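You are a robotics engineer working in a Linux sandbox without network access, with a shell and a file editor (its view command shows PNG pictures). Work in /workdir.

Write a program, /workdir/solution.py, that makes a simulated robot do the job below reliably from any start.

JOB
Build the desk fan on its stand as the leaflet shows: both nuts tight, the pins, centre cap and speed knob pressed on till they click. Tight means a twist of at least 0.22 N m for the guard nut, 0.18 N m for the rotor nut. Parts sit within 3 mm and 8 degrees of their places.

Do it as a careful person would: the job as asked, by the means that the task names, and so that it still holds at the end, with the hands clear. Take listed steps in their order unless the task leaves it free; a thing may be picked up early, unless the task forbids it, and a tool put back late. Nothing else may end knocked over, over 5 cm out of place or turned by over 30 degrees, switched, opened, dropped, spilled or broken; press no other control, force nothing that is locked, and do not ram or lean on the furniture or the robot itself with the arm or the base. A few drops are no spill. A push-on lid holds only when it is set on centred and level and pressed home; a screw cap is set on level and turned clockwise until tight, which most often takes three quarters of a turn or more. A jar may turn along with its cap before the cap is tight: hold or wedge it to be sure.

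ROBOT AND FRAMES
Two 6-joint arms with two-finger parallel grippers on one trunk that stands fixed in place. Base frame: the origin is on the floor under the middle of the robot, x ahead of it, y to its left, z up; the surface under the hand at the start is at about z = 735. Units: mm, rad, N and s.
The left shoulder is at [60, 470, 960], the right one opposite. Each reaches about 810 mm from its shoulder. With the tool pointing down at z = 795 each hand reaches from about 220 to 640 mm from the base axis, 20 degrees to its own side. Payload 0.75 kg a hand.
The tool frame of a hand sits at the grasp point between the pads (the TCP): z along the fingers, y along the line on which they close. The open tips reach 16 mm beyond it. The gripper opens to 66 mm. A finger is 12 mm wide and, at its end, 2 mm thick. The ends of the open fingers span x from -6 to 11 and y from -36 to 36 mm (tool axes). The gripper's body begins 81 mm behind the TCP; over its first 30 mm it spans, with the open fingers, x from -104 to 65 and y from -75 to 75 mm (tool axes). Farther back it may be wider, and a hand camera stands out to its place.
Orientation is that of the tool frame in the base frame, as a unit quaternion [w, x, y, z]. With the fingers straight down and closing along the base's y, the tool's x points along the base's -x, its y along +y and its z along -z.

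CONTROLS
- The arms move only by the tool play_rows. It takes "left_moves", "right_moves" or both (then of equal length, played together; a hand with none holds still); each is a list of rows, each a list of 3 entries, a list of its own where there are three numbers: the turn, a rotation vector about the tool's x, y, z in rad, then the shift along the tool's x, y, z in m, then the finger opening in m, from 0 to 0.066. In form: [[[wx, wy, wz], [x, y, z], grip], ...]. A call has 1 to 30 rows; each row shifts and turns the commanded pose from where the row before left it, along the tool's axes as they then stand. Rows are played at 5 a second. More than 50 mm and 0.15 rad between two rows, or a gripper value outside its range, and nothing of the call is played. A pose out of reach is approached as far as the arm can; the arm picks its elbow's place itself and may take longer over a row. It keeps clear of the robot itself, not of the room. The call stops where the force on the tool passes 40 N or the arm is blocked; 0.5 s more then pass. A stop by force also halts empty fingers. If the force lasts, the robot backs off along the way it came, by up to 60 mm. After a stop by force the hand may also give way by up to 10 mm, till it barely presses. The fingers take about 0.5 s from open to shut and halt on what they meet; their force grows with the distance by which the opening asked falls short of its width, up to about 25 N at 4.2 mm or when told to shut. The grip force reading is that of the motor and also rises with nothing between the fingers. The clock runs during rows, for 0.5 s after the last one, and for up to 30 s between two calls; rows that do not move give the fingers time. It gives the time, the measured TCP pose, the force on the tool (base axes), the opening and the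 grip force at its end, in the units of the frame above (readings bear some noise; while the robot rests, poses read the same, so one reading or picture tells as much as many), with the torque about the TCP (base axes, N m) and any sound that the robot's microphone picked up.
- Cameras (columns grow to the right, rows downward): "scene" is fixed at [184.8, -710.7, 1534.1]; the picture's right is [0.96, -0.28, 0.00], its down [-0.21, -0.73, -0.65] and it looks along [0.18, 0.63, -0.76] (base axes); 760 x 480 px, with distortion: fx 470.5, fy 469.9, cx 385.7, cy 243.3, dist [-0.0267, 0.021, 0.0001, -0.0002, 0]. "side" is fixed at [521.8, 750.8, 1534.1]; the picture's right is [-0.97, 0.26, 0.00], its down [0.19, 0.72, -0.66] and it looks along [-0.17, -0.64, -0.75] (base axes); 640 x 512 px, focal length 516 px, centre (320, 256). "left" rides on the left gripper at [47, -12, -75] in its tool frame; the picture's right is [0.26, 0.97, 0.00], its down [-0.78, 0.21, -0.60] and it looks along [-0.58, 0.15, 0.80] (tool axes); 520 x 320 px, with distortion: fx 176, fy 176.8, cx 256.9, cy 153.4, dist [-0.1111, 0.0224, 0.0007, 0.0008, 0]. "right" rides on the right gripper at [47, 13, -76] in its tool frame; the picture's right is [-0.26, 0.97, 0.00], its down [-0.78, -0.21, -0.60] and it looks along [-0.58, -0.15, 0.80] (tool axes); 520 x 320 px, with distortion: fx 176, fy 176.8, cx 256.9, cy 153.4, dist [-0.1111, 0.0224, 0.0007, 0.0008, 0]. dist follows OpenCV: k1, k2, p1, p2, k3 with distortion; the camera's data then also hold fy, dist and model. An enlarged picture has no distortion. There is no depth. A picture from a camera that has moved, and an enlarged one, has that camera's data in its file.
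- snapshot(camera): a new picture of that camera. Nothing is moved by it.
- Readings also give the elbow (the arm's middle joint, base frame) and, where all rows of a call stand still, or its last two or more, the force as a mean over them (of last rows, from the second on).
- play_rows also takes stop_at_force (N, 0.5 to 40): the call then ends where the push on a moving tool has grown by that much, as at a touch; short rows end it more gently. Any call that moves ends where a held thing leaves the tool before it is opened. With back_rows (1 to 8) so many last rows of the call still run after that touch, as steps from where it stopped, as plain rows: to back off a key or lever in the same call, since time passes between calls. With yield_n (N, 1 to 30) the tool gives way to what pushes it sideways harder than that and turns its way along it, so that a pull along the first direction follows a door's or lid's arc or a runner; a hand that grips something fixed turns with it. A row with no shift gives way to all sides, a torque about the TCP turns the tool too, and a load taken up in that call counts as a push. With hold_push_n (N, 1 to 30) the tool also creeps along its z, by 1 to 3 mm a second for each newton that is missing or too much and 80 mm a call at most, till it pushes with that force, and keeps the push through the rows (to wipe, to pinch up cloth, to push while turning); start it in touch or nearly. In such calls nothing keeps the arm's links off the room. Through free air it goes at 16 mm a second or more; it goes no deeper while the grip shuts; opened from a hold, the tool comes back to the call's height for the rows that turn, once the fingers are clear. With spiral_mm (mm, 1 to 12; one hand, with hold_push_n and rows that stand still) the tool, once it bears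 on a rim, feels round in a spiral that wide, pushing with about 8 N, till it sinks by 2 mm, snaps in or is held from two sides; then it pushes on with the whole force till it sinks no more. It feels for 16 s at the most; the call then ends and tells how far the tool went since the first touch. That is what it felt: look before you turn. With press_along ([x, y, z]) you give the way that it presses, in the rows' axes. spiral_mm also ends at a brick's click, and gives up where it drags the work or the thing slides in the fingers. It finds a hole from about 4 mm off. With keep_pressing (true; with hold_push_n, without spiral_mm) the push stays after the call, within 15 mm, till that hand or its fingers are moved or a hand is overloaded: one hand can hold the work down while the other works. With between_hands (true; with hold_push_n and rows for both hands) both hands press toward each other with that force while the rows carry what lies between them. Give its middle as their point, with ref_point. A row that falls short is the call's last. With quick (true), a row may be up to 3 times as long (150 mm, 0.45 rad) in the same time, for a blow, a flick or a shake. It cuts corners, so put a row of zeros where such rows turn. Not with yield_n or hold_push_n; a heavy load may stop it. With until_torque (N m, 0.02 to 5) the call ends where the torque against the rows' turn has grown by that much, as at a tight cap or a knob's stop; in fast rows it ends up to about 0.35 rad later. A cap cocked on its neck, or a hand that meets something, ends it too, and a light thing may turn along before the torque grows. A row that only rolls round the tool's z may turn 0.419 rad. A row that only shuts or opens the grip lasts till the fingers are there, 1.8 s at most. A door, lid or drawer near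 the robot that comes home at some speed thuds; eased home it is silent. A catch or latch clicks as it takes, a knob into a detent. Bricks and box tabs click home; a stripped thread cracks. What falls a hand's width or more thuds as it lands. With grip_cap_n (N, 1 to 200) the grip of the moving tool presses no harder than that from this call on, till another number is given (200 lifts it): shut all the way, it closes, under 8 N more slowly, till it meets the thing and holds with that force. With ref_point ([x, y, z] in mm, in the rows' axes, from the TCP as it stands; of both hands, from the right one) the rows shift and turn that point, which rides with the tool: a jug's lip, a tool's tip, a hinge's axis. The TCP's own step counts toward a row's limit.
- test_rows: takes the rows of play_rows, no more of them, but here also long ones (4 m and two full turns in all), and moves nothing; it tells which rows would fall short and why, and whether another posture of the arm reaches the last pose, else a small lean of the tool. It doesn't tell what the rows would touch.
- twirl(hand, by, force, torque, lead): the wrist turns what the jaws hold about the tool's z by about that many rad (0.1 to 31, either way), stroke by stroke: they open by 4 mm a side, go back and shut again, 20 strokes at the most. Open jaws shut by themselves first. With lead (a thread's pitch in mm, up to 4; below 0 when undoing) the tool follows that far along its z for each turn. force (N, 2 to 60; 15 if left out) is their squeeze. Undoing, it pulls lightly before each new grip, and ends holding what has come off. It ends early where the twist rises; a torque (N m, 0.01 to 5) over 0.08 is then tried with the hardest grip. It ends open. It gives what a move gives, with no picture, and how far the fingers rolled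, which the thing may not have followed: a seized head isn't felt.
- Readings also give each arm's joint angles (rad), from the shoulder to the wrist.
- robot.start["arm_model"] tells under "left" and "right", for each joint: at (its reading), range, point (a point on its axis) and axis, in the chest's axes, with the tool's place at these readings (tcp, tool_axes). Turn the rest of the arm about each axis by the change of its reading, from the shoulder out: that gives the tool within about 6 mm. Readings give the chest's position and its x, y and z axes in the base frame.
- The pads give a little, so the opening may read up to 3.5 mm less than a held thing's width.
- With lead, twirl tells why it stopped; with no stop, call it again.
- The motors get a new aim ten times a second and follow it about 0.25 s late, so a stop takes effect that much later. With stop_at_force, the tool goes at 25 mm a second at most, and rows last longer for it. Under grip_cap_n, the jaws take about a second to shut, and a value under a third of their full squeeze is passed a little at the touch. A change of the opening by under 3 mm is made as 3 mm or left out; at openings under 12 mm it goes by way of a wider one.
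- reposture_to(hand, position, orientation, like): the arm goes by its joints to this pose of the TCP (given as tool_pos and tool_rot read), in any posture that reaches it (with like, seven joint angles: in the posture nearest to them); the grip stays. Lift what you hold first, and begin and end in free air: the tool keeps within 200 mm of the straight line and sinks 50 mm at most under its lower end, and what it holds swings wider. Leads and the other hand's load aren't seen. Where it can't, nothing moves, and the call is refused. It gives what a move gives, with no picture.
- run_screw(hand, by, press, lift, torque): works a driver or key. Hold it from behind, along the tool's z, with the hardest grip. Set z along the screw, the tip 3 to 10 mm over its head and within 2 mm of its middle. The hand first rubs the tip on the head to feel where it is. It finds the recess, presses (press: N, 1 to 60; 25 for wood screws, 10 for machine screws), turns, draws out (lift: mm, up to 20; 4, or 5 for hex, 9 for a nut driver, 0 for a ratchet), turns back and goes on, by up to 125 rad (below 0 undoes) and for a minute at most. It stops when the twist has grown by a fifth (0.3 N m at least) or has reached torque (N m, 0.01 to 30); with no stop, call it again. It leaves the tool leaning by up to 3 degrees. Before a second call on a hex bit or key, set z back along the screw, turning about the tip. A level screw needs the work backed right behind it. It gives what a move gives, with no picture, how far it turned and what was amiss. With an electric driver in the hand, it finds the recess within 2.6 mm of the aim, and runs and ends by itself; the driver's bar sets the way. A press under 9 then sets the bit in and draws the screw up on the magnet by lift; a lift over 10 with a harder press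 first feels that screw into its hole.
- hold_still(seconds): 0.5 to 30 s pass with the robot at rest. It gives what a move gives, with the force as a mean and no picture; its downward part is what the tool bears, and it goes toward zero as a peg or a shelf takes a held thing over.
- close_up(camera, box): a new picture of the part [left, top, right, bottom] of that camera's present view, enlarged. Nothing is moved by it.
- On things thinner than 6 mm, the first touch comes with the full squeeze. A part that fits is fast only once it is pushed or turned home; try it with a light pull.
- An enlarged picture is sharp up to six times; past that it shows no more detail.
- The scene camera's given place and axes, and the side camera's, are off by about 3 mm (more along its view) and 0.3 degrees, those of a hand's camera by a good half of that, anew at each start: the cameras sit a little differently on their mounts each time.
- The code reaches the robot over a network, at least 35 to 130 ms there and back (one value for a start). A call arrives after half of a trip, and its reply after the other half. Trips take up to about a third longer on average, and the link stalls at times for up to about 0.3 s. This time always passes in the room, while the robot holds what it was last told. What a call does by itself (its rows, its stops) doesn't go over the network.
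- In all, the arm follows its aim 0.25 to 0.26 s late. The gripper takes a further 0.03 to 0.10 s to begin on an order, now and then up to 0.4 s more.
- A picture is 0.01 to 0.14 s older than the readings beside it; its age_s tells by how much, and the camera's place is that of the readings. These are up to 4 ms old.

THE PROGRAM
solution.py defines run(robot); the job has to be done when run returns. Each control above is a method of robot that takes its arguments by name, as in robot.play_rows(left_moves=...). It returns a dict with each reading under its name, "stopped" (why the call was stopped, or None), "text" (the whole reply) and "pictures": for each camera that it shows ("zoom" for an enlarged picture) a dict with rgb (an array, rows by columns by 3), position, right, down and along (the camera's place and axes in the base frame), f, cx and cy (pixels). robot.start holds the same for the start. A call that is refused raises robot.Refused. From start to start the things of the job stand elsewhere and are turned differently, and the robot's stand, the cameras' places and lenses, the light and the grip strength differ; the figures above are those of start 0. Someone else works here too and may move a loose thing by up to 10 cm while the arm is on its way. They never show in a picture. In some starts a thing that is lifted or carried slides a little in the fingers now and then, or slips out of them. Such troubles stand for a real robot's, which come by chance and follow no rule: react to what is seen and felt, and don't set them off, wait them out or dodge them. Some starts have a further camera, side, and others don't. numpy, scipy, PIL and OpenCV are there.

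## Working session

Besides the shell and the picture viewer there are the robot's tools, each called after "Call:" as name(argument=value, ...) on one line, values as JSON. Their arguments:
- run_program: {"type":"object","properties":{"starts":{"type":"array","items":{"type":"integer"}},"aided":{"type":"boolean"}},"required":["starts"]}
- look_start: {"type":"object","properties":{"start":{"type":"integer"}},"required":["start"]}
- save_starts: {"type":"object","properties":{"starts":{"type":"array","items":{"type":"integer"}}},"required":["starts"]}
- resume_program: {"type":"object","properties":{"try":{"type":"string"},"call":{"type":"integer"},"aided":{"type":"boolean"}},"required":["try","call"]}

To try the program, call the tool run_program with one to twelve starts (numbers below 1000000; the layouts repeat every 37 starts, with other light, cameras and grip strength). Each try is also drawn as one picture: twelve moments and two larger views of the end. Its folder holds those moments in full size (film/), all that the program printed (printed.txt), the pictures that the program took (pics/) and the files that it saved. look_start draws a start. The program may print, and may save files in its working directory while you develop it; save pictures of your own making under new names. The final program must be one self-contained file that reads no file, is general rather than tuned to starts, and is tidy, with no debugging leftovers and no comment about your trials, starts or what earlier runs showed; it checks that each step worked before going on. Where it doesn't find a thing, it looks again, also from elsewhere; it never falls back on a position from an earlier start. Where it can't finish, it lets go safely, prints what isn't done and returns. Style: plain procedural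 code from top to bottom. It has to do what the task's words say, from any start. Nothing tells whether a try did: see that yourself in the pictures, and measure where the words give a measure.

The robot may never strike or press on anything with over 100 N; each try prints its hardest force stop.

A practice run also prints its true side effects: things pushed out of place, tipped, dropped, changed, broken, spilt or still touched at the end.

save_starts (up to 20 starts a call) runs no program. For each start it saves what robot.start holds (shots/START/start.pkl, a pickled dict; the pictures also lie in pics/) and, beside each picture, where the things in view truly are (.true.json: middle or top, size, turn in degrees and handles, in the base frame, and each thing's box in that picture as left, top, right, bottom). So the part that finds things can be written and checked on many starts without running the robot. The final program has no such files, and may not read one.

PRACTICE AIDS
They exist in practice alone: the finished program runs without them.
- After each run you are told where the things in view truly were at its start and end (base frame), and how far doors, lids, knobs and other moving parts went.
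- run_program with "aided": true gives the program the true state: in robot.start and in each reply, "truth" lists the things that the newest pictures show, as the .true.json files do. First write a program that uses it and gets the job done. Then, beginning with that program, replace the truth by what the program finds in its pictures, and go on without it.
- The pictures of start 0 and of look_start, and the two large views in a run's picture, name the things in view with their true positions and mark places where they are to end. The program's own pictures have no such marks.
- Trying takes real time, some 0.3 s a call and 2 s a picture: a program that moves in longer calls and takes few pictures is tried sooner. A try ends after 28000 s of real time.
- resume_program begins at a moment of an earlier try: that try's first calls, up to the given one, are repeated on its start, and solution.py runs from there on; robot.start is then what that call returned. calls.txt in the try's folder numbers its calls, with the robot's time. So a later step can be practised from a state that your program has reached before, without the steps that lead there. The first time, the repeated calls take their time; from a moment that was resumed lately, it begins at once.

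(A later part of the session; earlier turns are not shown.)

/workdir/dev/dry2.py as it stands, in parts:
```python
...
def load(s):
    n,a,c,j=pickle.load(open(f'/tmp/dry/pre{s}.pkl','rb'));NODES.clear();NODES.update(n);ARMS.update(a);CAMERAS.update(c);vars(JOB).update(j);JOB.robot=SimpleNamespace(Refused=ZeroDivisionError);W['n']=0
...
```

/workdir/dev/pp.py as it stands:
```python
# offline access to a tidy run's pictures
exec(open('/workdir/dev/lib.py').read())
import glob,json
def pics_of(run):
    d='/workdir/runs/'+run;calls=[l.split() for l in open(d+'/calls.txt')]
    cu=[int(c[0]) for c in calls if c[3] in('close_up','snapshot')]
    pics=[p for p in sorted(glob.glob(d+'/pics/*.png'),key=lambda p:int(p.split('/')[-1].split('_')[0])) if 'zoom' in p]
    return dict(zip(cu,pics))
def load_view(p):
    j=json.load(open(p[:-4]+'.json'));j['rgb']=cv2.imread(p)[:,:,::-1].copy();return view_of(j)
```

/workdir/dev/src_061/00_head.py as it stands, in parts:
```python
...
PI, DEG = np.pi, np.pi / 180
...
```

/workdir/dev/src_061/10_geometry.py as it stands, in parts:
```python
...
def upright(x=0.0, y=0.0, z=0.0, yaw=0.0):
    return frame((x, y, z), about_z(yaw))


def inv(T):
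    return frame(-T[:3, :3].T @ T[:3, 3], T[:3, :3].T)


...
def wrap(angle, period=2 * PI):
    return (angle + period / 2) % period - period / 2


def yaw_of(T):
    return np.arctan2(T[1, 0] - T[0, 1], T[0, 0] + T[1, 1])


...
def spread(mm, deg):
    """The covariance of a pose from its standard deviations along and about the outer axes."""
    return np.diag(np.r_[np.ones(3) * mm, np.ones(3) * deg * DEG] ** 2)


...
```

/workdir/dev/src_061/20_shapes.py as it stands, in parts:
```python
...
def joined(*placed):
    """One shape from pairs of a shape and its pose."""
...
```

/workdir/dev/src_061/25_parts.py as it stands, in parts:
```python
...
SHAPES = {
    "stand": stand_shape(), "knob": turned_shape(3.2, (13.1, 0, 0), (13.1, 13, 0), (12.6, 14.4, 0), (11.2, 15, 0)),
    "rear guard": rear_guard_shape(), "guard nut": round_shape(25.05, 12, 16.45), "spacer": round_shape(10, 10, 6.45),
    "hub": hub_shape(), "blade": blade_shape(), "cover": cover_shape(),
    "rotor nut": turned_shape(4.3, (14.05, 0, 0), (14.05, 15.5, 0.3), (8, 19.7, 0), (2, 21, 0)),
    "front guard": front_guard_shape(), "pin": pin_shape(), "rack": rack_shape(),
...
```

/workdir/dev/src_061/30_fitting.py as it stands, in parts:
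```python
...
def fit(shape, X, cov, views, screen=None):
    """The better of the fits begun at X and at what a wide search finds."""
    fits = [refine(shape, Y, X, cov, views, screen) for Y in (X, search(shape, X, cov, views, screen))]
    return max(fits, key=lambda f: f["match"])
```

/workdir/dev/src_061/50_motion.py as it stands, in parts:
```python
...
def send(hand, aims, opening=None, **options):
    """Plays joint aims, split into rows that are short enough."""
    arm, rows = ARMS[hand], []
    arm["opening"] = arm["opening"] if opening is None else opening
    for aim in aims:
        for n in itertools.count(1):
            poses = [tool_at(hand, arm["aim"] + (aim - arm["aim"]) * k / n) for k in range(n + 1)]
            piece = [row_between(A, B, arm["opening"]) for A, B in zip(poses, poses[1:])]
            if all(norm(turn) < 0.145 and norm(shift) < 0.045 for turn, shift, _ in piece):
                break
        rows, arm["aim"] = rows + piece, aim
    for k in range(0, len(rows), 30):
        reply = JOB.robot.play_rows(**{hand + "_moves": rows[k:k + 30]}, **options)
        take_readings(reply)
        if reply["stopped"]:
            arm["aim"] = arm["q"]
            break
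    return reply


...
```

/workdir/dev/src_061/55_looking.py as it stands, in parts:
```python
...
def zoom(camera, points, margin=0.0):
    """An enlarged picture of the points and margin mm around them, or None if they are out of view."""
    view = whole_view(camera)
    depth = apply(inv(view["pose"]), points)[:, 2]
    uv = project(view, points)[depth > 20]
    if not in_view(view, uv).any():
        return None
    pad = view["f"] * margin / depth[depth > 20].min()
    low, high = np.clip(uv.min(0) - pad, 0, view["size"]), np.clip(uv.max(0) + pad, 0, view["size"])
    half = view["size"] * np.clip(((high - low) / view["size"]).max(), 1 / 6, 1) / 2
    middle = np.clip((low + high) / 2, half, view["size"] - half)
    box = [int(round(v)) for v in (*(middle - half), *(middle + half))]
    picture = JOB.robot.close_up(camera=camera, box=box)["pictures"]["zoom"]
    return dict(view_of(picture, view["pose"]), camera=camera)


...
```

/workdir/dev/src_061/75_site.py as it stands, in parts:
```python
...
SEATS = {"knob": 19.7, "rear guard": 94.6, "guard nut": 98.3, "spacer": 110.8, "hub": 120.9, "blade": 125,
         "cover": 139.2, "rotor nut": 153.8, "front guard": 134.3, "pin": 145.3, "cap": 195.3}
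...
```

View /workdir/view/a.png

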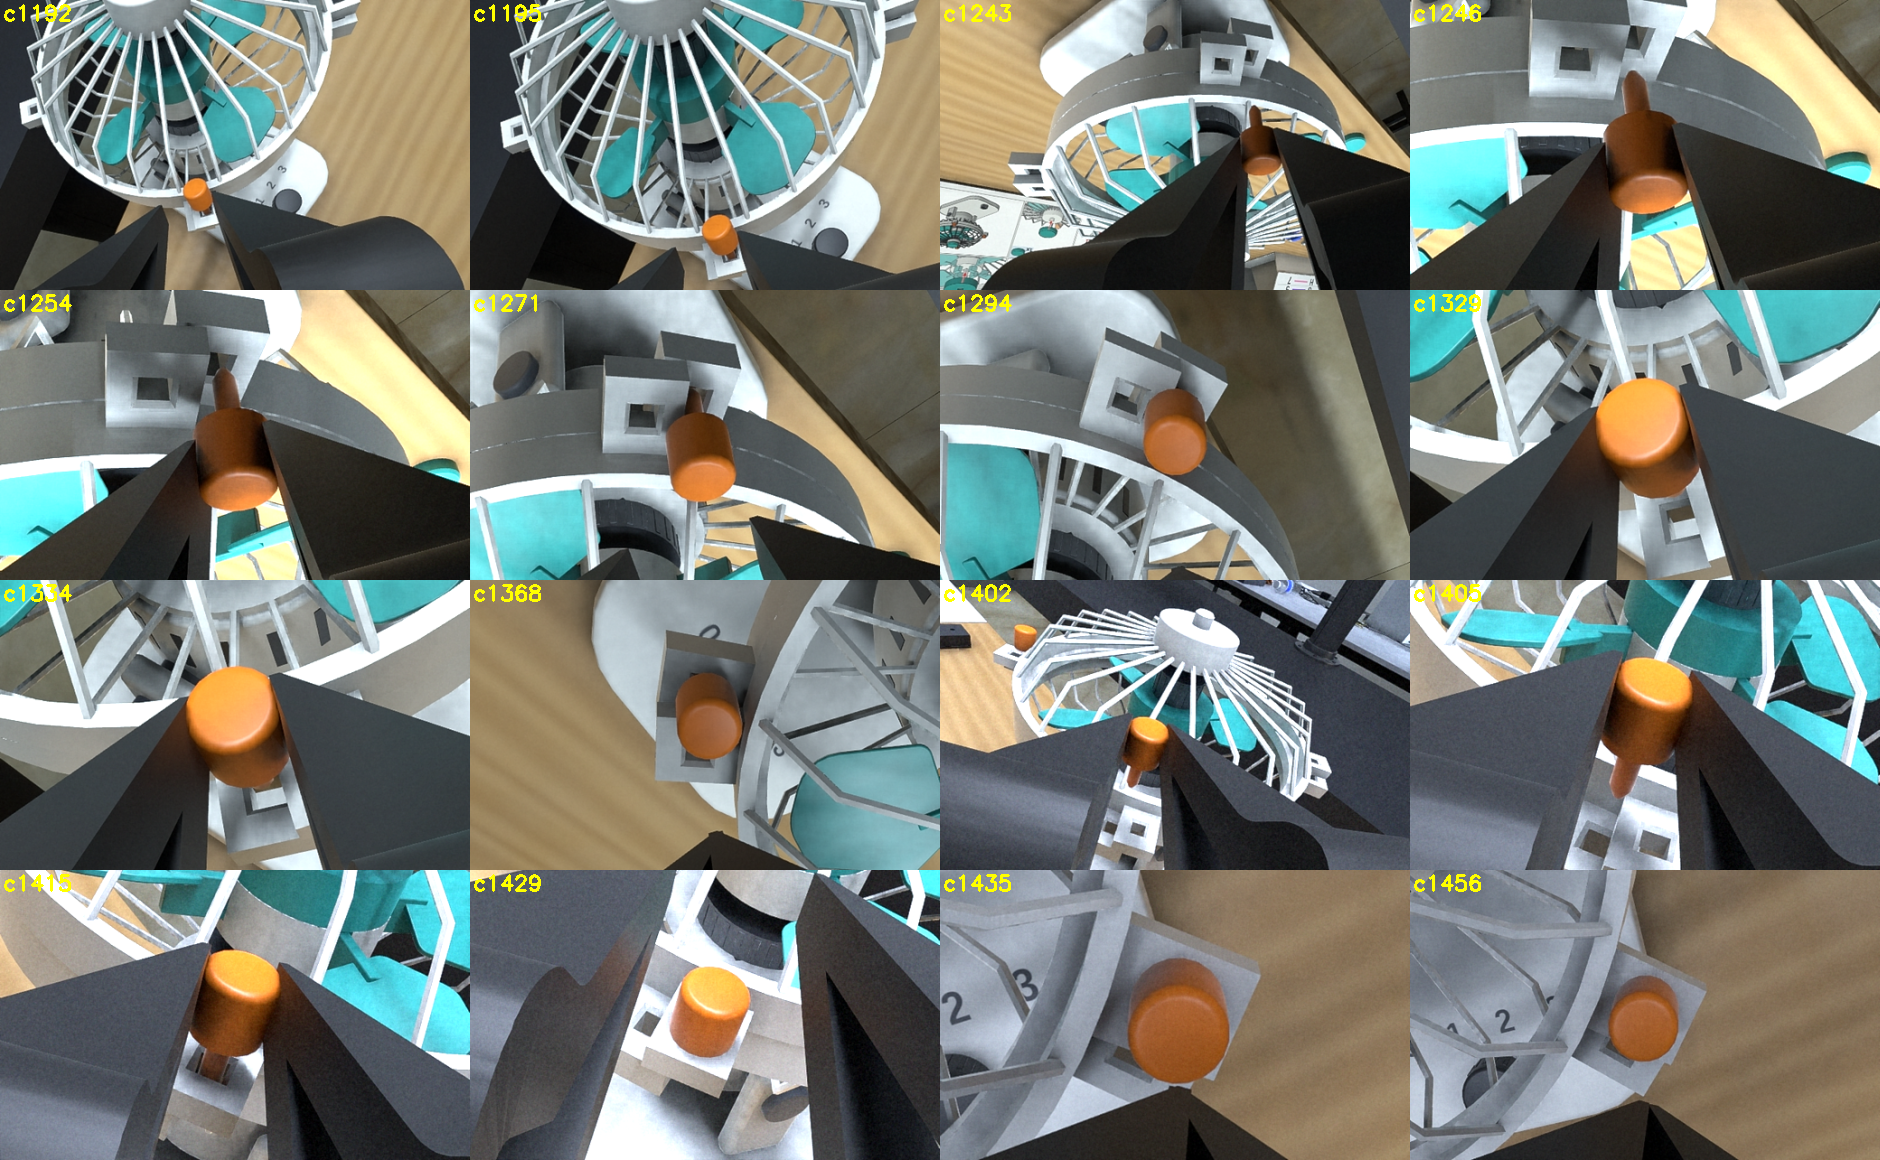

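```bash
cd /workdir && export OMP_NUM_THREADS=1 && python - <<'EOF'
exec(open('/workdir/dev/pp.py').read())
P=pics_of('061_start679')
print([(k,*[int(v) for v in json.load(open(P[k][:-4]+'.json'))['position']]) for k in sorted(P) if 1085<k<1225 and json.load(open(P[k][:-4]+'.json'))['position'][2]<1250])
EOF
sed -n 1168,1224p runs/061_start679/calls.txt | sed 's/ s / /; s/play_rows/P/; s/close_up/c/' | tr '\n' ';'; cat dev/src/55_looking.py
```

```text
[(1087, 493, -237, 873), (1089, 259, 37, 1034), (1092, 259, 37, 1034), (1097, 259, 37, 1034), (1098, 259, 37, 1035), (1100, 266, 37, 1002), (1103, 266, 37, 1002), (1108, 266, 37, 1001), (1109, 266, 37, 1001), (1111, 266, 37, 993), (1112, 266, 37, 993), (1113, 266, 37, 993), (1117, 264, 36, 984), (1118, 264, 36, 984), (1119, 264, 36, 984), (1127, 264, 36, 1023), (1132, 264, 36, 1023), (1133, 264, 36, 1023), (1134, 264, 36, 1023), (1138, 394, -140, 811), (1139, 394, -140, 811), (1141, 394, -140, 788), (1145, 395, -142, 800), (1147, 392, 0, 1042), (1150, 392, 0, 1042), (1155, 392, 0, 1042), (1156, 393, 0, 1042), (1158, 392, 0, 1018), (1161, 392, 0, 1018), (1166, 392, 0, 1018), (1167, 392, 0, 1017), (1169, 392, -1, 1003), (1170, 392, -1, 1003), (1171, 392, -1, 1003), (1179, 394, -3, 996), (1180, 394, -3, 995), (1181, 394, -3, 995), (1192, 399, -4, 1016), (1195, 399, -4, 1016), (1196, 399, -4, 1016), (1214, 382, -27, 1004), (1216, 378, -29, 985), (1222, 382, -30, 999), (1224, 180, -19, 1000)]
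1168 944.6 P;1169 944.7 c;1170 944.8 c;1171 945.0 c;1172 945.9 P;1173 946.7 P;1174 947.5 P;1175 948.3 P;1176 949.1 P;1177 949.9 P;1178 951.5 P;1179 951.5 c;1180 951.7 c;1181 951.8 c;1182 953.5 P;1183 954.9 P;1184 971.7 P;1185 973.9 P;1186 974.8 P;1187 976.2 P;1188 977.4 P;1189 978.4 P;1190 978.5 c;1191 978.7 c;1192 978.9 c;1193 979.2 c;1194 979.5 c;1195 979.7 c;1196 980.0 c;1197 980.1 c;1198 980.3 c;1199 981.4 P;1200 982.8 P;1201 984.0 P;1202 985.3 P;1203 986.7 P;1204 991.3 P;1205 991.4 c;1206 991.7 c;1207 991.9 c;1208 992.1 c;1209 992.4 c;1210 992.6 c;1211 992.8 c;1212 993.0 c;1213 997.7 P;1214 997.8 c;1215 999.2 P;1216 999.3 c;1217 1000.5 P;1218 1001.3 P;1219 1002.1 P;1220 1003.7 P;1221 1005.3 P;1222 1005.4 c;1223 1008.7 P;1224 1008.8 c;# ---------------------------------------------------------------- looking

def shape_of(name):
    return SHAPES[NODES[name]["kind"]]


def parts():
    return [name for name, node in NODES.items() if "kind" in node]


def mounted():
    return [name for name in parts() if NODES[name]["parent"] not in (None, *HANDS)]


def corners_of(name):
    return apply(where(name), shape_of(name)["edges"][:, :3])


def whole_view(camera):
    return dict(CAMERAS[camera], pose=where(camera + " camera"))


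def zoom(camera, points, margin=0.0):
    """An enlarged picture of the points and margin mm around them, or None if they are out of view."""
    view = whole_view(camera)
    depth = apply(inv(view["pose"]), points)[:, 2]
    uv = project(view, points)[depth > 20]
    if not in_view(view, uv).any():
        return None
    pad = view["f"] * margin / depth[depth > 20].min()
    low, high = np.clip(uv.min(0) - pad, 0, view["size"]), np.clip(uv.max(0) + pad, 0, view["size"])
    half = view["size"] * np.clip(((high - low) / view["size"]).max(), 1 / 6, 1) / 2
    middle = np.clip((low + high) / 2, half, view["size"] - half)
    box = [int(round(v)) for v in (*(middle - half), *(middle + half))]
    picture = JOB.robot.close_up(camera=camera, box=box)["pictures"]["zoom"]
    return dict(view_of(picture, view["pose"]), camera=camera)


def arm_shape(hand, q):
    """The arm's links and the gripper's body, as far as they hide things from another camera."""
    shape, body = new_shape(), new_shape()
    T, points, _ = linkage(hand, q)
    for a, b, r in ((points[0] - (0, 0, 150), points[0], 70), (points[0], points[2], 55), (points[2], points[3], 40),
                    (apply(T, (0, 0, -235)), apply(T, (0, 0, -110)), 42)):
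        add_tube(shape, a, b, r)
    for x0, x1, y in ((-30, 30, 76), (-106, 65, 25)):
        add_block(body, rectangle(x0, x1, -y, y, -81), (0, 0, -60))
    return joined((shape, np.eye(4)), (body, T))


def robot_parts(camera):
    """The pairs of shape and pose with which the robot may hide things from the camera."""
    return ([(finger_shape(ARMS[hand]["width"]), where(hand)) for hand in HANDS]
            + [(arm_shape(hand, ARMS[hand]["q"] + NODES[hand + " arm"]["pose"]), np.eye(4))
               for hand in HANDS if hand != camera])


def screen_for(name, view):
    """All else that may hide the part in this view."""
    eye, target = view["pose"][:3, 3], where(name)[:3, 3]
    placed = robot_parts(view["camera"])
    for other in parts():
        X = where(other)
        share = np.clip((X[:3, 3] - target) @ (eye - target) / norm(eye - target) ** 2, 0, 1)
        sizes = sum(norm(shape_of(n)["edges"][:, :3], axis=1).max() for n in (name, other))
        if other != name and norm(target + share * (eye - target) - X[:3, 3]) < sizes:
            placed.append((shape_of(other), X))
    return joined(*placed)


def measure(name, view, drifts=(), least=0.62, shape=None):
    """Fits the part in the view and, if it is clearly there, takes that in. Where it fits badly, the part may
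    have moved by one of the drifts. Gives the fit, or None."""
    if view is None:
        return None
    view["pose"] = where(view["camera"] + " camera")
    X, A = relative(name, view["camera"] + " camera")
    distance = norm(X[:3, 3] - view["pose"][:3, 3])
    sight = unit(X[:3, 3] - view["pose"][:3, 3])
    size = np.ptp((shape or shape_of(name))["edges"][:, :3], axis=0).max()
    noise = spread(0.12, max(0.15, 20 / size))
    noise[:3, :3] += np.outer(sight, sight) * (max(0.003, 0.25 / size) * distance) ** 2
    if NODES[name].get("kind") in ROUND:
        noise[3:, 3:] += np.outer(X[:3, 2], X[:3, 2]) * 0.1 ** 2
    screen, best = None if shape else screen_for(name, view), {"match": -1}
    for drift in (np.zeros((6, 6)), *drifts):
        cov = A @ JOB.cov @ A.T + turned(drift, where(NODES[name]["parent"])[:3, :3])
        found = fit(shape or shape_of(name), X, 1.5 * cov + noise, [view], screen)
        if best["match"] < 0 or found["match"] > best["match"] + 0.05 or best["surprise"] > 30:
            best = dict(found, drift=drift)
        if best["count"] <= 25 or best["match"] > 0.8 and best["surprise"] < 30:
            break
    NODES[name]["hidden"] = best["count"] <= 25
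    good = best["match"] > least and best["count"] > 25 and best["surprise"] < 40
    seen(name, view, shape or shape_of(name), best, screen, good, X)  # dev
    if good:
        loosen(name, best["drift"])
        damp = np.linalg.inv(np.eye(6) + best["info"] @ noise)
        learn(relative(name, view["camera"] + " camera")[1], damp @ best["info"], damp @ best["pull"])
    return best if good else None


def look(camera, name, *drifts, least=0.62):
    A = relative(name, camera + " camera")[1]
    doubt = np.sqrt(np.trace((A @ JOB.cov @ A.T + sum(drifts[:1]))[:3, :3]))
    return measure(name, zoom(camera, corners_of(name), 3 + 2 * doubt), drifts, least)


def on_top(mm, deg):
    """How a thing may drift that stays on what it rests on."""
    return spread((mm, mm, 0), (0, 0, deg))


def fixed_cameras():
    return sorted(set(CAMERAS) - set(HANDS))


def find_own_fingers(hand):
    """Where the hand's camera sits, from the outline of the open fingers."""
    shape = dict(finger_shape(ARMS[hand]["width"]), blocks=[])
    return measure(hand, zoom(hand, apply(where(hand), shape["edges"][:, :3]), 3), (), 0.6, shape)
```

```bash
cd /workdir && export OMP_NUM_THREADS=1 && dev/Q 061_start679 4 470 300 1130 1131 1169 1179 1181 1193 1194 1196 1197 1198 1214 1216
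```

```text
(no output)
```

View /workdir/view/a.png

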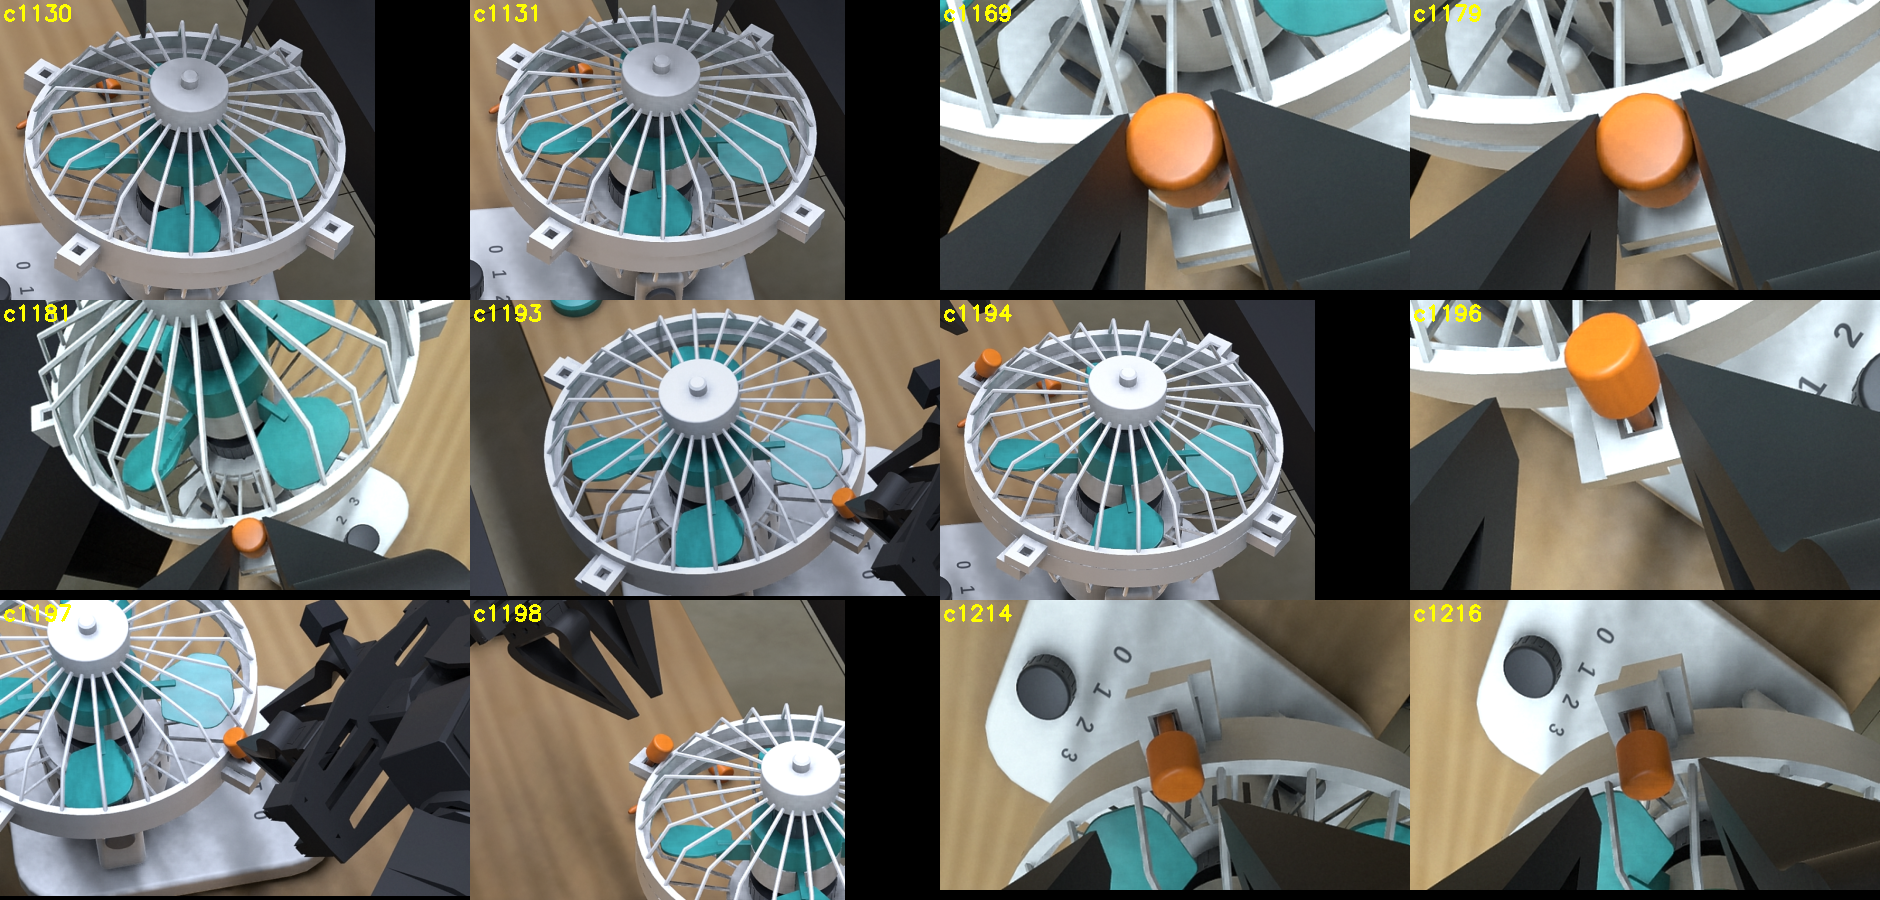

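```bash
cd /workdir && export OMP_NUM_THREADS=1 && grep -n "^SEATS" -A6 dev/src/25_parts.py; grep -n "def seats_for" -A14 dev/src/25_parts.py; grep -n "def wrap" -A3 dev/src/10_geometry.py; cat > /tmp/m.py <<'EOF'
exec(open('/workdir/dev/pp.py').read())
# run: stand axis x, y, stand yaw, rear yaw, front yaw, first call of the guard's check
D={'061_start679':(309,105,76,167,167,1125),'061_start537':(350,155,78,-102,-12,1252),'061_start558':(392,-83,-100,-100,-10,1302),'061_start641':(290,-74,167,-103,-13,1347),'061_start719':(279,168,167,-102,-12,1356),'061_start758':(388,108,71,71,71,1266),'061_start797':(310,-17,175,85,175,1256),'061_start843':(325,32,10,101,-169,1313),'061_start883':(382,130,71,160,70,1238),'061_start963':(352,147,163,163,163,1234),
'060_start503':(314,-41,101,11,-79,1414),'060_start518':(312,-4,-173,-83,97,1167),'060_start701':(397,-107,2,-87,-177,1355),'060_start668':(400,151,158,-111,-21,1279)}
def test(run,cs,cg):
    x,y,ys,yr,yf,_=D[run];P=pics_of(run);S=upright(x,y,735,ys*DEG)
    v=load_view(P[cs]);others=lambda S:[(SHAPES[k],S@upright(z=SEATS[k])) for k in ('rear guard','front guard','hub','cover','rotor nut')]
    f=fit(SHAPES['stand'],S,spread(6,(0.4,0.4,3)),[v],joined(*others(S)));S=f['pose']
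    v=load_view(P[cg]);scr=joined(*others(S)[:1]);t=time.time()
    fits=[fit(SHAPES['front guard'],S@upright(z=SEATS['front guard']+2,yaw=a*DEG),spread(2,2.5),[v],scr) for a in range(0,90,5)]
    r=sorted({(round(g['match'],2),round(wrap(yaw_of(inv(S)@g['pose']),PI/2)/DEG,1)) for g in fits},reverse=True)
    print(run[-3:],cg,'stand m%.2f'%f['match'],[tuple(map(float,a)) for a in r[:1]+[a for a in r if abs(a[1]-r[0][1])>1][:2]],'%.0fs'%(time.time()-t),flush=True)
import sys
if sys.argv[1]=='a':
    for cs,cg in ((1190,1193),(1191,1194),(1205,1207),(1206,1208),(1225,1228),(1226,1230),(1236,1239),(1237,1241),(1288,1291),(1289,1292)): test('061_start679',cs,cg)
else:
    for run,d in D.items(): test(run,d[5],d[5]+3)
EOF
python /tmp/m.py a > /tmp/ma.txt 2>&1 & python /tmp/m.py b > /tmp/mb.txt 2>&1; wait; cat /tmp/ma.txt /tmp/mb.txt
```

```text
60:def wrap(angle, period=2 * PI):
61-    return (angle + period / 2) % period - period / 2
62-
63-
679 1193 stand m0.53 [(0.76, 3.6), (0.62, 18.6), (0.61, 33.6)] 2s
679 1194 stand m0.67 [(0.88, 3.6), (0.66, 33.7), (0.66, 33.6)] 2s
679 1207 stand m0.61 [(0.79, 3.6), (0.6, 33.6), (0.59, 18.6)] 2s
679 1208 stand m0.68 [(0.88, 3.6), (0.66, 33.6), (0.65, -41.4)] 2s
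679 1228 stand m0.55 [(0.73, 6.3), (0.56, 36.3), (0.55, 36.3)] 2s
679 1230 stand m0.66 [(0.86, 6.3), (0.64, 36.3), (0.64, 21.3)] 2s
679 1239 stand m0.56 [(0.7, 6.2), (0.55, 36.3), (0.55, 21.3)] 2s
679 1241 stand m0.64 [(0.86, 6.4), (0.64, 36.5), (0.64, -38.5)] 2s
679 1291 stand m0.60 [(0.66, 6.4), (0.51, 36.4), (0.5, 36.4)] 2s
679 1292 stand m0.65 [(0.85, 6.4), (0.64, 36.5), (0.64, 36.4)] 2s
679 1128 stand m0.54 [(0.47, 0.9), (0.43, 30.8), (0.43, 15.8)] 2s
537 1255 stand m0.58 [(0.69, -0.1), (0.5, -15.1), (0.49, -30.1)] 2s
558 1305 stand m0.60 [(0.78, 0.1), (0.58, -44.9), (0.57, 30.1)] 2s
641 1350 stand m0.67 [(0.84, -0.4), (0.62, 14.6), (0.61, 29.6)] 1s
719 1359 stand m0.44 [(0.75, 1.0), (0.56, -44.0), (0.55, 16.0)] 2s
758 1269 stand m0.68 [(0.8, -0.2), (0.6, 14.8), (0.6, -15.2)] 2s
797 1259 stand m0.66 [(0.85, 0.5), (0.61, -14.5), (0.61, -44.5)] 2s
843 1316 stand m0.55 [(0.79, 1.2), (0.63, 16.2), (0.63, 16.1)] 2s
883 1241 stand m0.54 [(0.82, -0.5), (0.61, -15.4), (0.6, 14.6)] 2s
963 1237 stand m0.43 [(0.54, -0.0), (0.44, -44.9), (0.43, -44.9)] 2s
503 1417 stand m0.46 [(0.65, -0.0), (0.53, 30.0), (0.52, 45.0)] 1s
518 1170 stand m0.61 [(0.89, -0.0), (0.65, 15.0), (0.64, 30.0)] 1s
701 1358 stand m0.45 [(0.6, 0.9), (0.41, -29.1), (0.4, 15.9)] 1s
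668 1282 stand m0.42 [(0.48, 1.1), (0.35, -43.7), (0.34, 31.1)] 1s
```

```bash
cd /workdir && cmp solution.py dev/solution_061.py && diff -r dev/src dev/src_061 && echo same; ls; ls dev dev/src; cat /tmp/e.py; cat /tmp/f.py; cat /tmp/m.py; df -h /workdir | tail -1
```

```text
same
__pycache__
dev
pics
runs
shots
solution.py
start0
view
dev:
D
G
L
P
Q
S
T
TT
V
a1.py
a2.py
b2.py
b3.py
b3.txt
b4.py
body.py
build.py
bundle.py
chk.py
common.py
drift.py
dry.py
dry2.py
ed.py
err.py
exp
feas.py
final.py
finger.py
hy.py
hy2.py
kin0.py
leaflet.py
lib.py
mont.py
off.py
ov.py
params.json
params0.json
plot.py
pmodels.py
pp.py
rk.py
rk2.py
rk3.py
slips.py
solution_052.py
solution_056.py
solution_058.py
solution_060.py
solution_061.py
src
src_026
src_028
src_030
src_033
src_040
src_043
src_045
src_046a
src_047
src_049
src_050
src_051
src_053
src_055
src_057
src_060
src_061
st.sh
stat.py
sv.py
sv2.py
t1.py
t2.py
t3.py
tab.py
top.py
tq.py
v.py
x.sh

dev/src:
00_head.py
10_geometry.py
20_shapes.py
25_parts.py
30_fitting.py
40_kinematics.py
45_belief.py
50_motion.py
55_looking.py
57_survey.py
60_planning.py
65_finding.py
70_handling.py
75_site.py
80_mounting.py
85_nuts.py
90_job.py
exec(open('/workdir/dev/pp.py').read())
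S=[503,518,541,579,602,633,668,701,745,783,840,905];A=[];B=[]
def tile(p,t,w=440,h=330):
    im=cv2.imread(p).astype(np.float32);im=np.clip(im*np.clip(120/im.mean(),1,3),0,255).astype(np.uint8)
    s=min(w/im.shape[1],h/im.shape[0]);im=cv2.resize(im,None,fx=s,fy=s,interpolation=cv2.INTER_AREA)
    o=np.zeros((h,w,3),np.uint8);o[:im.shape[0],:im.shape[1]]=im[:h,:w];cv2.putText(o,t,(3,20),0,0.7,(0,255,255),2);return o
for s in S:
    P=pics_of('060_start%d'%s);cs=sorted(P);k=len(cs)-1
    while cs[k-1]==cs[k]-1: k-=1
    last=cs[k:];pos=[tuple(np.round(json.load(open(P[c][:-4]+'.json'))['position'])) for c in last]
    fixed=[c for c,p in zip(last,pos) if p[2]>1250];hand=[c for c,p in zip(last,pos) if p[2]<=1250]
    two=len({p for p in pos if p[2]>1250})
    A.append(tile(P[fixed[two-1]],str(s)));B.append(tile(P[hand[-1]],str(s),440,275))
    # bursts of many fixed-camera pictures in a row = stock taken after a trouble
    runs=[];n=0
    for a,b in zip(cs,cs[1:]+[0]):
        n+=1
        if b!=a+1:
            if n>10: runs.append((a-n+1,n))
            n=0
    print(s,two,runs)
cv2.imwrite('view/a.png',np.vstack([np.hstack(A[k:k+4]) for k in (0,4,8)]))
cv2.imwrite('view/b.png',np.vstack([np.hstack(B[k:k+4]) for k in (0,4,8)]))
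exec(open('/tmp/e.py').read().split('for s in S:')[0])
rows=[]
for s,c in ((503,302),(541,112),(541,1223),(602,272),(633,619),(668,529),(701,203),(701,1615),(701,1652)):
    P=pics_of('060_start%d'%s);cs=sorted(P)
    H=[k for k in cs if abs(k-c)<90 and json.load(open(P[k][:-4]+'.json'))['position'][2]<1250]
    pick=[k for k in H if k<c][-4:]+[k for k in H if k>c][:2]
    rows.append(np.hstack([tile(P[k],'%d c%d'%(s,k),310,200) for k in pick]+[np.zeros((200,310*(6-len(pick)),3),np.uint8)]))
cv2.imwrite('view/a.png',np.vstack(rows))
T=[]
for s,c in ((579,255),(783,296)):
    P=pics_of('060_start%d'%s);cs=[k for k in sorted(P) if k<c]
    print(s,[(k,int(json.load(open(P[k][:-4]+'.json'))['position'][2])) for k in cs[-60:]])
exec(open('/workdir/dev/pp.py').read())
# run: stand axis x, y, stand yaw, rear yaw, front yaw, first call of the guard's check
D={'061_start679':(309,105,76,167,167,1125),'061_start537':(350,155,78,-102,-12,1252),'061_start558':(392,-83,-100,-100,-10,1302),'061_start641':(290,-74,167,-103,-13,1347),'061_start719':(279,168,167,-102,-12,1356),'061_start758':(388,108,71,71,71,1266),'061_start797':(310,-17,175,85,175,1256),'061_start843':(325,32,10,101,-169,1313),'061_start883':(382,130,71,160,70,1238),'061_start963':(352,147,163,163,163,1234),
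'060_start503':(314,-41,101,11,-79,1414),'060_start518':(312,-4,-173,-83,97,1167),'060_start701':(397,-107,2,-87,-177,1355),'060_start668':(400,151,158,-111,-21,1279)}
def test(run,cs,cg):
    x,y,ys,yr,yf,_=D[run];P=pics_of(run);S=upright(x,y,735,ys*DEG)
    v=load_view(P[cs]);others=lambda S:[(SHAPES[k],S@upright(z=SEATS[k])) for k in ('rear guard','front guard','hub','cover','rotor nut')]
    f=fit(SHAPES['stand'],S,spread(6,(0.4,0.4,3)),[v],joined(*others(S)));S=f['pose']
    v=load_view(P[cg]);scr=joined(*others(S)[:1]);t=time.time()
    fits=[fit(SHAPES['front guard'],S@upright(z=SEATS['front guard']+2,yaw=a*DEG),spread(2,2.5),[v],scr) for a in range(0,90,5)]
    r=sorted({(round(g['match'],2),round(wrap(yaw_of(inv(S)@g['pose']),PI/2)/DEG,1)) for g in fits},reverse=True)
    print(run[-3:],cg,'stand m%.2f'%f['match'],[tuple(map(float,a)) for a in r[:1]+[a for a in r if abs(a[1]-r[0][1])>1][:2]],'%.0fs'%(time.time()-t),flush=True)
import sys
if sys.argv[1]=='a':
    for cs,cg in ((1190,1193),(1191,1194),(1205,1207),(1206,1208),(1225,1228),(1226,1230),(1236,1239),(1237,1241),(1288,1291),(1289,1292)): test('061_start679',cs,cg)
else:
    for run,d in D.items(): test(run,d[5],d[5]+3)
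/dev/vda        252G   17G   65G  21% /
```

```bash
cd /workdir && cat dev/src/90_job.py; cat dev/src/85_nuts.py
```

```text
# ---------------------------------------------------------------- when a step fails

def is_fast(name):
    """Whether the part cannot be lifted off where it is."""
    if name in TIGHT:
        aside, high, _ = off_seat(name)
        return aside < 6 and -6 < high < 7.5
    return name == "stand" or name == "rear guard" and "guard nut" in mounted() or JOB.clicks > 0


def is_at_its_place(name):
    return FITS[NODES[name]["kind"]][0] in ["stand", *mounted()] and off_seat(name)[0] < 15


def set_down(hand, name):
    """Puts what the hand holds on the table, the way it rested before; failing that, lowers it there as it is. If
    there is no free spot, it goes back to where it was."""
    rest, as_held = NODES[name]["rest"], lowered(NODES[name]["kind"], where(name))
    for X, leave in ((rest, put_down), (as_held, lower)):
        spot = spot_for(hand, name, X)
        if spot is not None:
            return leave(hand, name, spot)
    if arm_cost(hand, rest @ inv(NODES[name]["pose"]), 18) < np.inf:
        return put_down(hand, name, rest)
    return lower(hand, name, moved(as_held, (rest - as_held)[:3, 3] * (1, 1, 0)))


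def free_hands():
    """Sets down what the hands still hold and draws them back."""
    for hand in HANDS:
        name = held_by(hand)
        bear(hand, 0)
        if name and not is_fast(name) and ARMS[hand]["width"] > 1:
            draw_up(hand, 40)
            if ARMS[hand]["width"] > 1:
                set_down(hand, name)
        name = held_by(hand)
        set_fingers(hand, min(ARMS[hand]["width"] + 12, 66), 3)
        if name and is_fast(name):
            hang(name, None if name == "stand" else FITS[NODES[name]["kind"]][0])
        elif name and is_at_its_place(name):
            suppose_in_place(name, None)
        elif name:
            del NODES[name]
        if not is_parked(hand):
            draw_up(hand, 60)
    for hand in HANDS:
        park(hand)


def take_stock():
    """Looks whether the stand and the parts on the table are where they were, and searches for those that are not."""
    look_at_fan(fixed_cameras())
    gone = [name for name in loose_parts() if (is_on_table(name) or name in GUARDS)
            and not any(look(camera, name, least=0.65) for camera in fixed_cameras())]
    gone += [name for name in STEPS if name not in NODES]
    say("GONE", gone)  # dev
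    if gone:
        find(gone)


def attempt(step, name):
    """Does the step; after any trouble it clears the hands, looks around and begins the step anew."""
    last, JOB.clicks, JOB.mirages, JOB.brought = None, 0, [], None
    for _ in range(8):
        try:
            if last:
                free_hands()
            if last and JOB.ground is not None:
                take_stock()
            return step(name)
        except Exception as trouble:
            say("TROUBLE", trouble if isinstance(trouble, Trouble) else traceback.format_exc())  # dev
            last = trouble
            JOB.tried += [(hand, where(hand)) for hand in HANDS]
    raise Trouble(last)


# ---------------------------------------------------------------- the job

STEPS = [name for kind in ("stand", *SEATS) for name in names_of(kind)]  # the leaflet's order


def carry_out(name):
    if JOB.ground is None:
        survey()
        checkpoint("survey")  # dev
    if name == "stand" or name in STEPS[:3] and norm(gap(where("stand"), JOB.planned[0][1]) * NEAR) > 35:
        place_stand()
    if name == "stand":
        return
    if JOB.brought and (JOB.mirages or name not in NODES):  # it is not on the table, so it may be on the fan after all
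        NODES[name], JOB.brought = JOB.brought, None
        suppose_in_place(name, NODES[name]["parent"])
        say("RECALL", rel(name))  # dev
    if name not in NODES and find([name]):
        raise Trouble(f"could not find the {name}")
    if JOB.clicks:
        return suppose_in_place(name, FITS[NODES[name]["kind"]][0])
    if name == "rear guard":
        plan_fan(where("stand"))
        make_room([other for other in loose_parts() if other != name], JOB.planned, 25)
    if name == "guard nut":
        check_rear_guard()
    (screw_on if name in TIGHT else fit_on)(name)


def run(robot):
    begin(robot)
    for done, name in enumerate(STEPS):
        try:
            say("=====", name)  # dev
            attempt(carry_out, name)
            checkpoint(name)  # dev
        except Trouble as trouble:
            print(f"Stopped because {trouble}. Not done: {', '.join(STEPS[done:])}.")
            break
    else:
        print("The fan is built.")
    try:
        free_hands()
    except Exception as trouble:
        print(f"The hands could not be drawn back: {trouble}.")
# ---------------------------------------------------------------- the nuts

STROKE = 2.85  # the wrist rolls from so far on one side to so far on the other
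STEADYING = {"guard nut": 11, "rotor nut": 7}  # N; the harder the press on a nut, the sooner the fingers slip round it


def rolled(hand):
    return -SIDE[hand] * ARMS[hand]["q"][5]


def roll(hand, by, step, **options):
    """Rolls the wrist, clockwise seen from the hand. Gives whether it was stopped."""
    arm, n = ARMS[hand], int(np.ceil(abs(by) / step + 1e-6))
    for k in range(0, n, 30):
        rows = [[[0, 0, by / n], [0, 0, 0], arm["opening"] / 1000]] * min(30, n - k)
        reply = JOB.robot.play_rows(**{hand + "_moves": rows}, **options)
        take_readings(reply)
        arm["aim"] = arm["q"] if reply["stopped"] else arm["aim"] - np.eye(6)[5] * SIDE[hand] * by / n * len(rows)
        if reply["stopped"]:
            return True
    return False


def leave_on_thread(hand, name):
    on_shaft = upright(z=max(height_of(name), SEATS[name]))
    bear(hand, 0)
    let_go(hand, name, "stand", 12 * (ARMS[hand]["width"] > 5))  # fingers that have lost it stay shut beside it
    put_node(name, "stand", on_shaft, spread((0.3, 0.3, 2), 0.5))


def regrip(hand, name):
    """Lets go, rolls back above the nut, looks how high it stands and takes it anew."""
    width, height, clearance = GRIPS[name]
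    leave_on_thread(hand, name)
    ARMS[hand]["opening"] = width + 2 * clearance
    roll(hand, -STROKE - rolled(hand), 0.41)
    rebase(hand)
    if "rear guard" not in look_at_fan([hand, *fixed_cameras()], name) and name == "guard nut":
        raise Trouble("the rear guard has come off its square")
    say("NUT", rel(name), rel("stand", None))  # dev
    T = where("stand") @ tips_at((0, 0, height_of(name) + height), 0, 0) @ frame((2.5, 0, 0))
    T = T @ upright(yaw=yaw_of(inv(T) @ where(hand)))
    slide_to(hand, raised(T, shape_of(name)["edges"][:, 2].max() - height + 4), 8)
    slide_to(hand, T, 5)
    for _ in range(2):
        if settle(hand, T, (1.2, 1.5, 1.2)):
            break
    set_fingers(hand, 0, 3)
    say("regrip", gap(where(hand), T)[:3], ARMS[hand]["width"])  # dev
    hang(name, hand)
    if ARMS[hand]["width"] < width - 8:
        raise Trouble(f"the fingers did not close on the {name}")


def tighten(hand, name, force, margin):
    """Turns the nut on in small steps, and presses on it so that the stand does not turn along. The twist counts only
    while the fingertips are clear of what is under the nut."""
    bear(hand, force, (0, 0, TIP[2]))
    twists = [0]
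    for _ in range(22):
        roll(hand, 0.03, 0.015)
        twists.append(-ARMS[hand]["twist"])
        say("twist", round(twists[-1], 2), round(apply(inv(where("stand")) @ where(hand), TIP)[2] - SEATS[name], 1))  # dev
        if apply(inv(where("stand")) @ where(hand), TIP)[2] < SEATS[name] + 2.5:
            break
        if min(twists[-2:]) > TIGHT[name] + margin:
            return True
    return False


def turn_guard_back(name, gate):
    """Takes the guard by its rim, turns it to its nearest seat without lifting it against the nut, and lowers it."""
    way = easiest_grip(name, is_leaning)
    hand, seat = way["hand"], nearest_seat(name)
    grasp(name, way)
    poses = between(where(name), where("stand") @ raised(seat, gate + 1.5 - seat[2, 3]), 4)
    lead(hand, path_through(hand, [X @ inv(NODES[name]["pose"]) for X in poses]), rest=1)
    check_load(hand, name)
    look_at_fan([hand])
    settle(hand, tool_for(name, seat, gate + 1.5), (0.6, 1.2, 0.8), NODES[name]["pose"][:3, 3])
    push_to(hand, tool_for(name, seat, SEATS[name] - 2), 2)
    say("turned back", rel(name))  # dev
    release(hand, name)


def check_rear_guard():
    """Till its nut is down, the rear guard can jump off its square and lie turned on top of it."""
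    name = "rear guard"
    for _ in range(3):
        if name in look_at_fan(fixed_cameras()) and is_home(name):
            return
        view = zoom("scene", corners_of(name), 25)
        poses = [where("stand") @ upright(z=SEATS[name] + 2, yaw=yaw * DEG) for yaw in range(0, 90, 5)]
        fits = [fit(shape_of(name), X, spread(2, 2.5), [view], screen_for(name, view)) for X in poses]
        best = max(fits, key=lambda found: found["match"])
        if best["match"] < 0.7:
            raise Trouble(f"the {name} is not on the stand")
        put_node(name, "stand", inv(where("stand")) @ best["pose"], spread(2, 1))
        say("GUARD", rel(name), np.array([f["match"] for f in fits]))  # dev
        if not is_home(name):
            turn_guard_back(name, FITS[name][1])
    raise Trouble(f"the {name} does not go back on its square")


def hold_on_thread(name):
    """Gets the nut onto its thread and into a hand that points along it. Gives that hand."""
    if name not in mounted():
        hand, seat = bring(name)
        enter(hand, name, seat, FITS[name][1])
        if not is_leaning(NODES[name]["pose"]):
            return hand
        leave_on_thread(hand, name)
        look_at_fan([hand, *fixed_cameras()], name)
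    way = easiest_grip(name, lambda grips: np.where(is_leaning(grips), np.inf, 0))
    grasp(name, way)
    return way["hand"]


def screw_on(name):
    hand, force, margin = hold_on_thread(name), STEADYING[name], 0.12
    for _ in range(24):
        high, stand = height_of(name) - SEATS[name], where("stand")
        if high > 2.2:
            push_to(hand, raised(where(hand), -2.5))
            roll(hand, STROKE - rolled(hand), 0.35, until_torque=0.2)
        else:
            bear(hand, 3, (0, 0, TIP[2]))
            if roll(hand, max(STROKE - 0.7 - rolled(hand), 0), 0.1, until_torque=0.1) and high < 1.5:
                if tighten(hand, name, force, margin):
                    release(hand, name)
                    return check_seat(hand, name)
                margin = max(margin - 0.02, 0.06)
        say("stroke", round(high, 1), round(rolled(hand), 2), ARMS[hand]["width"])  # dev
        regrip(hand, name)
        if wrap(yaw_of(where("stand")) - yaw_of(stand)) < -6 * DEG:
            force = min(force + 3, 20)
    raise Trouble(f"the {name} does not get tight")
```

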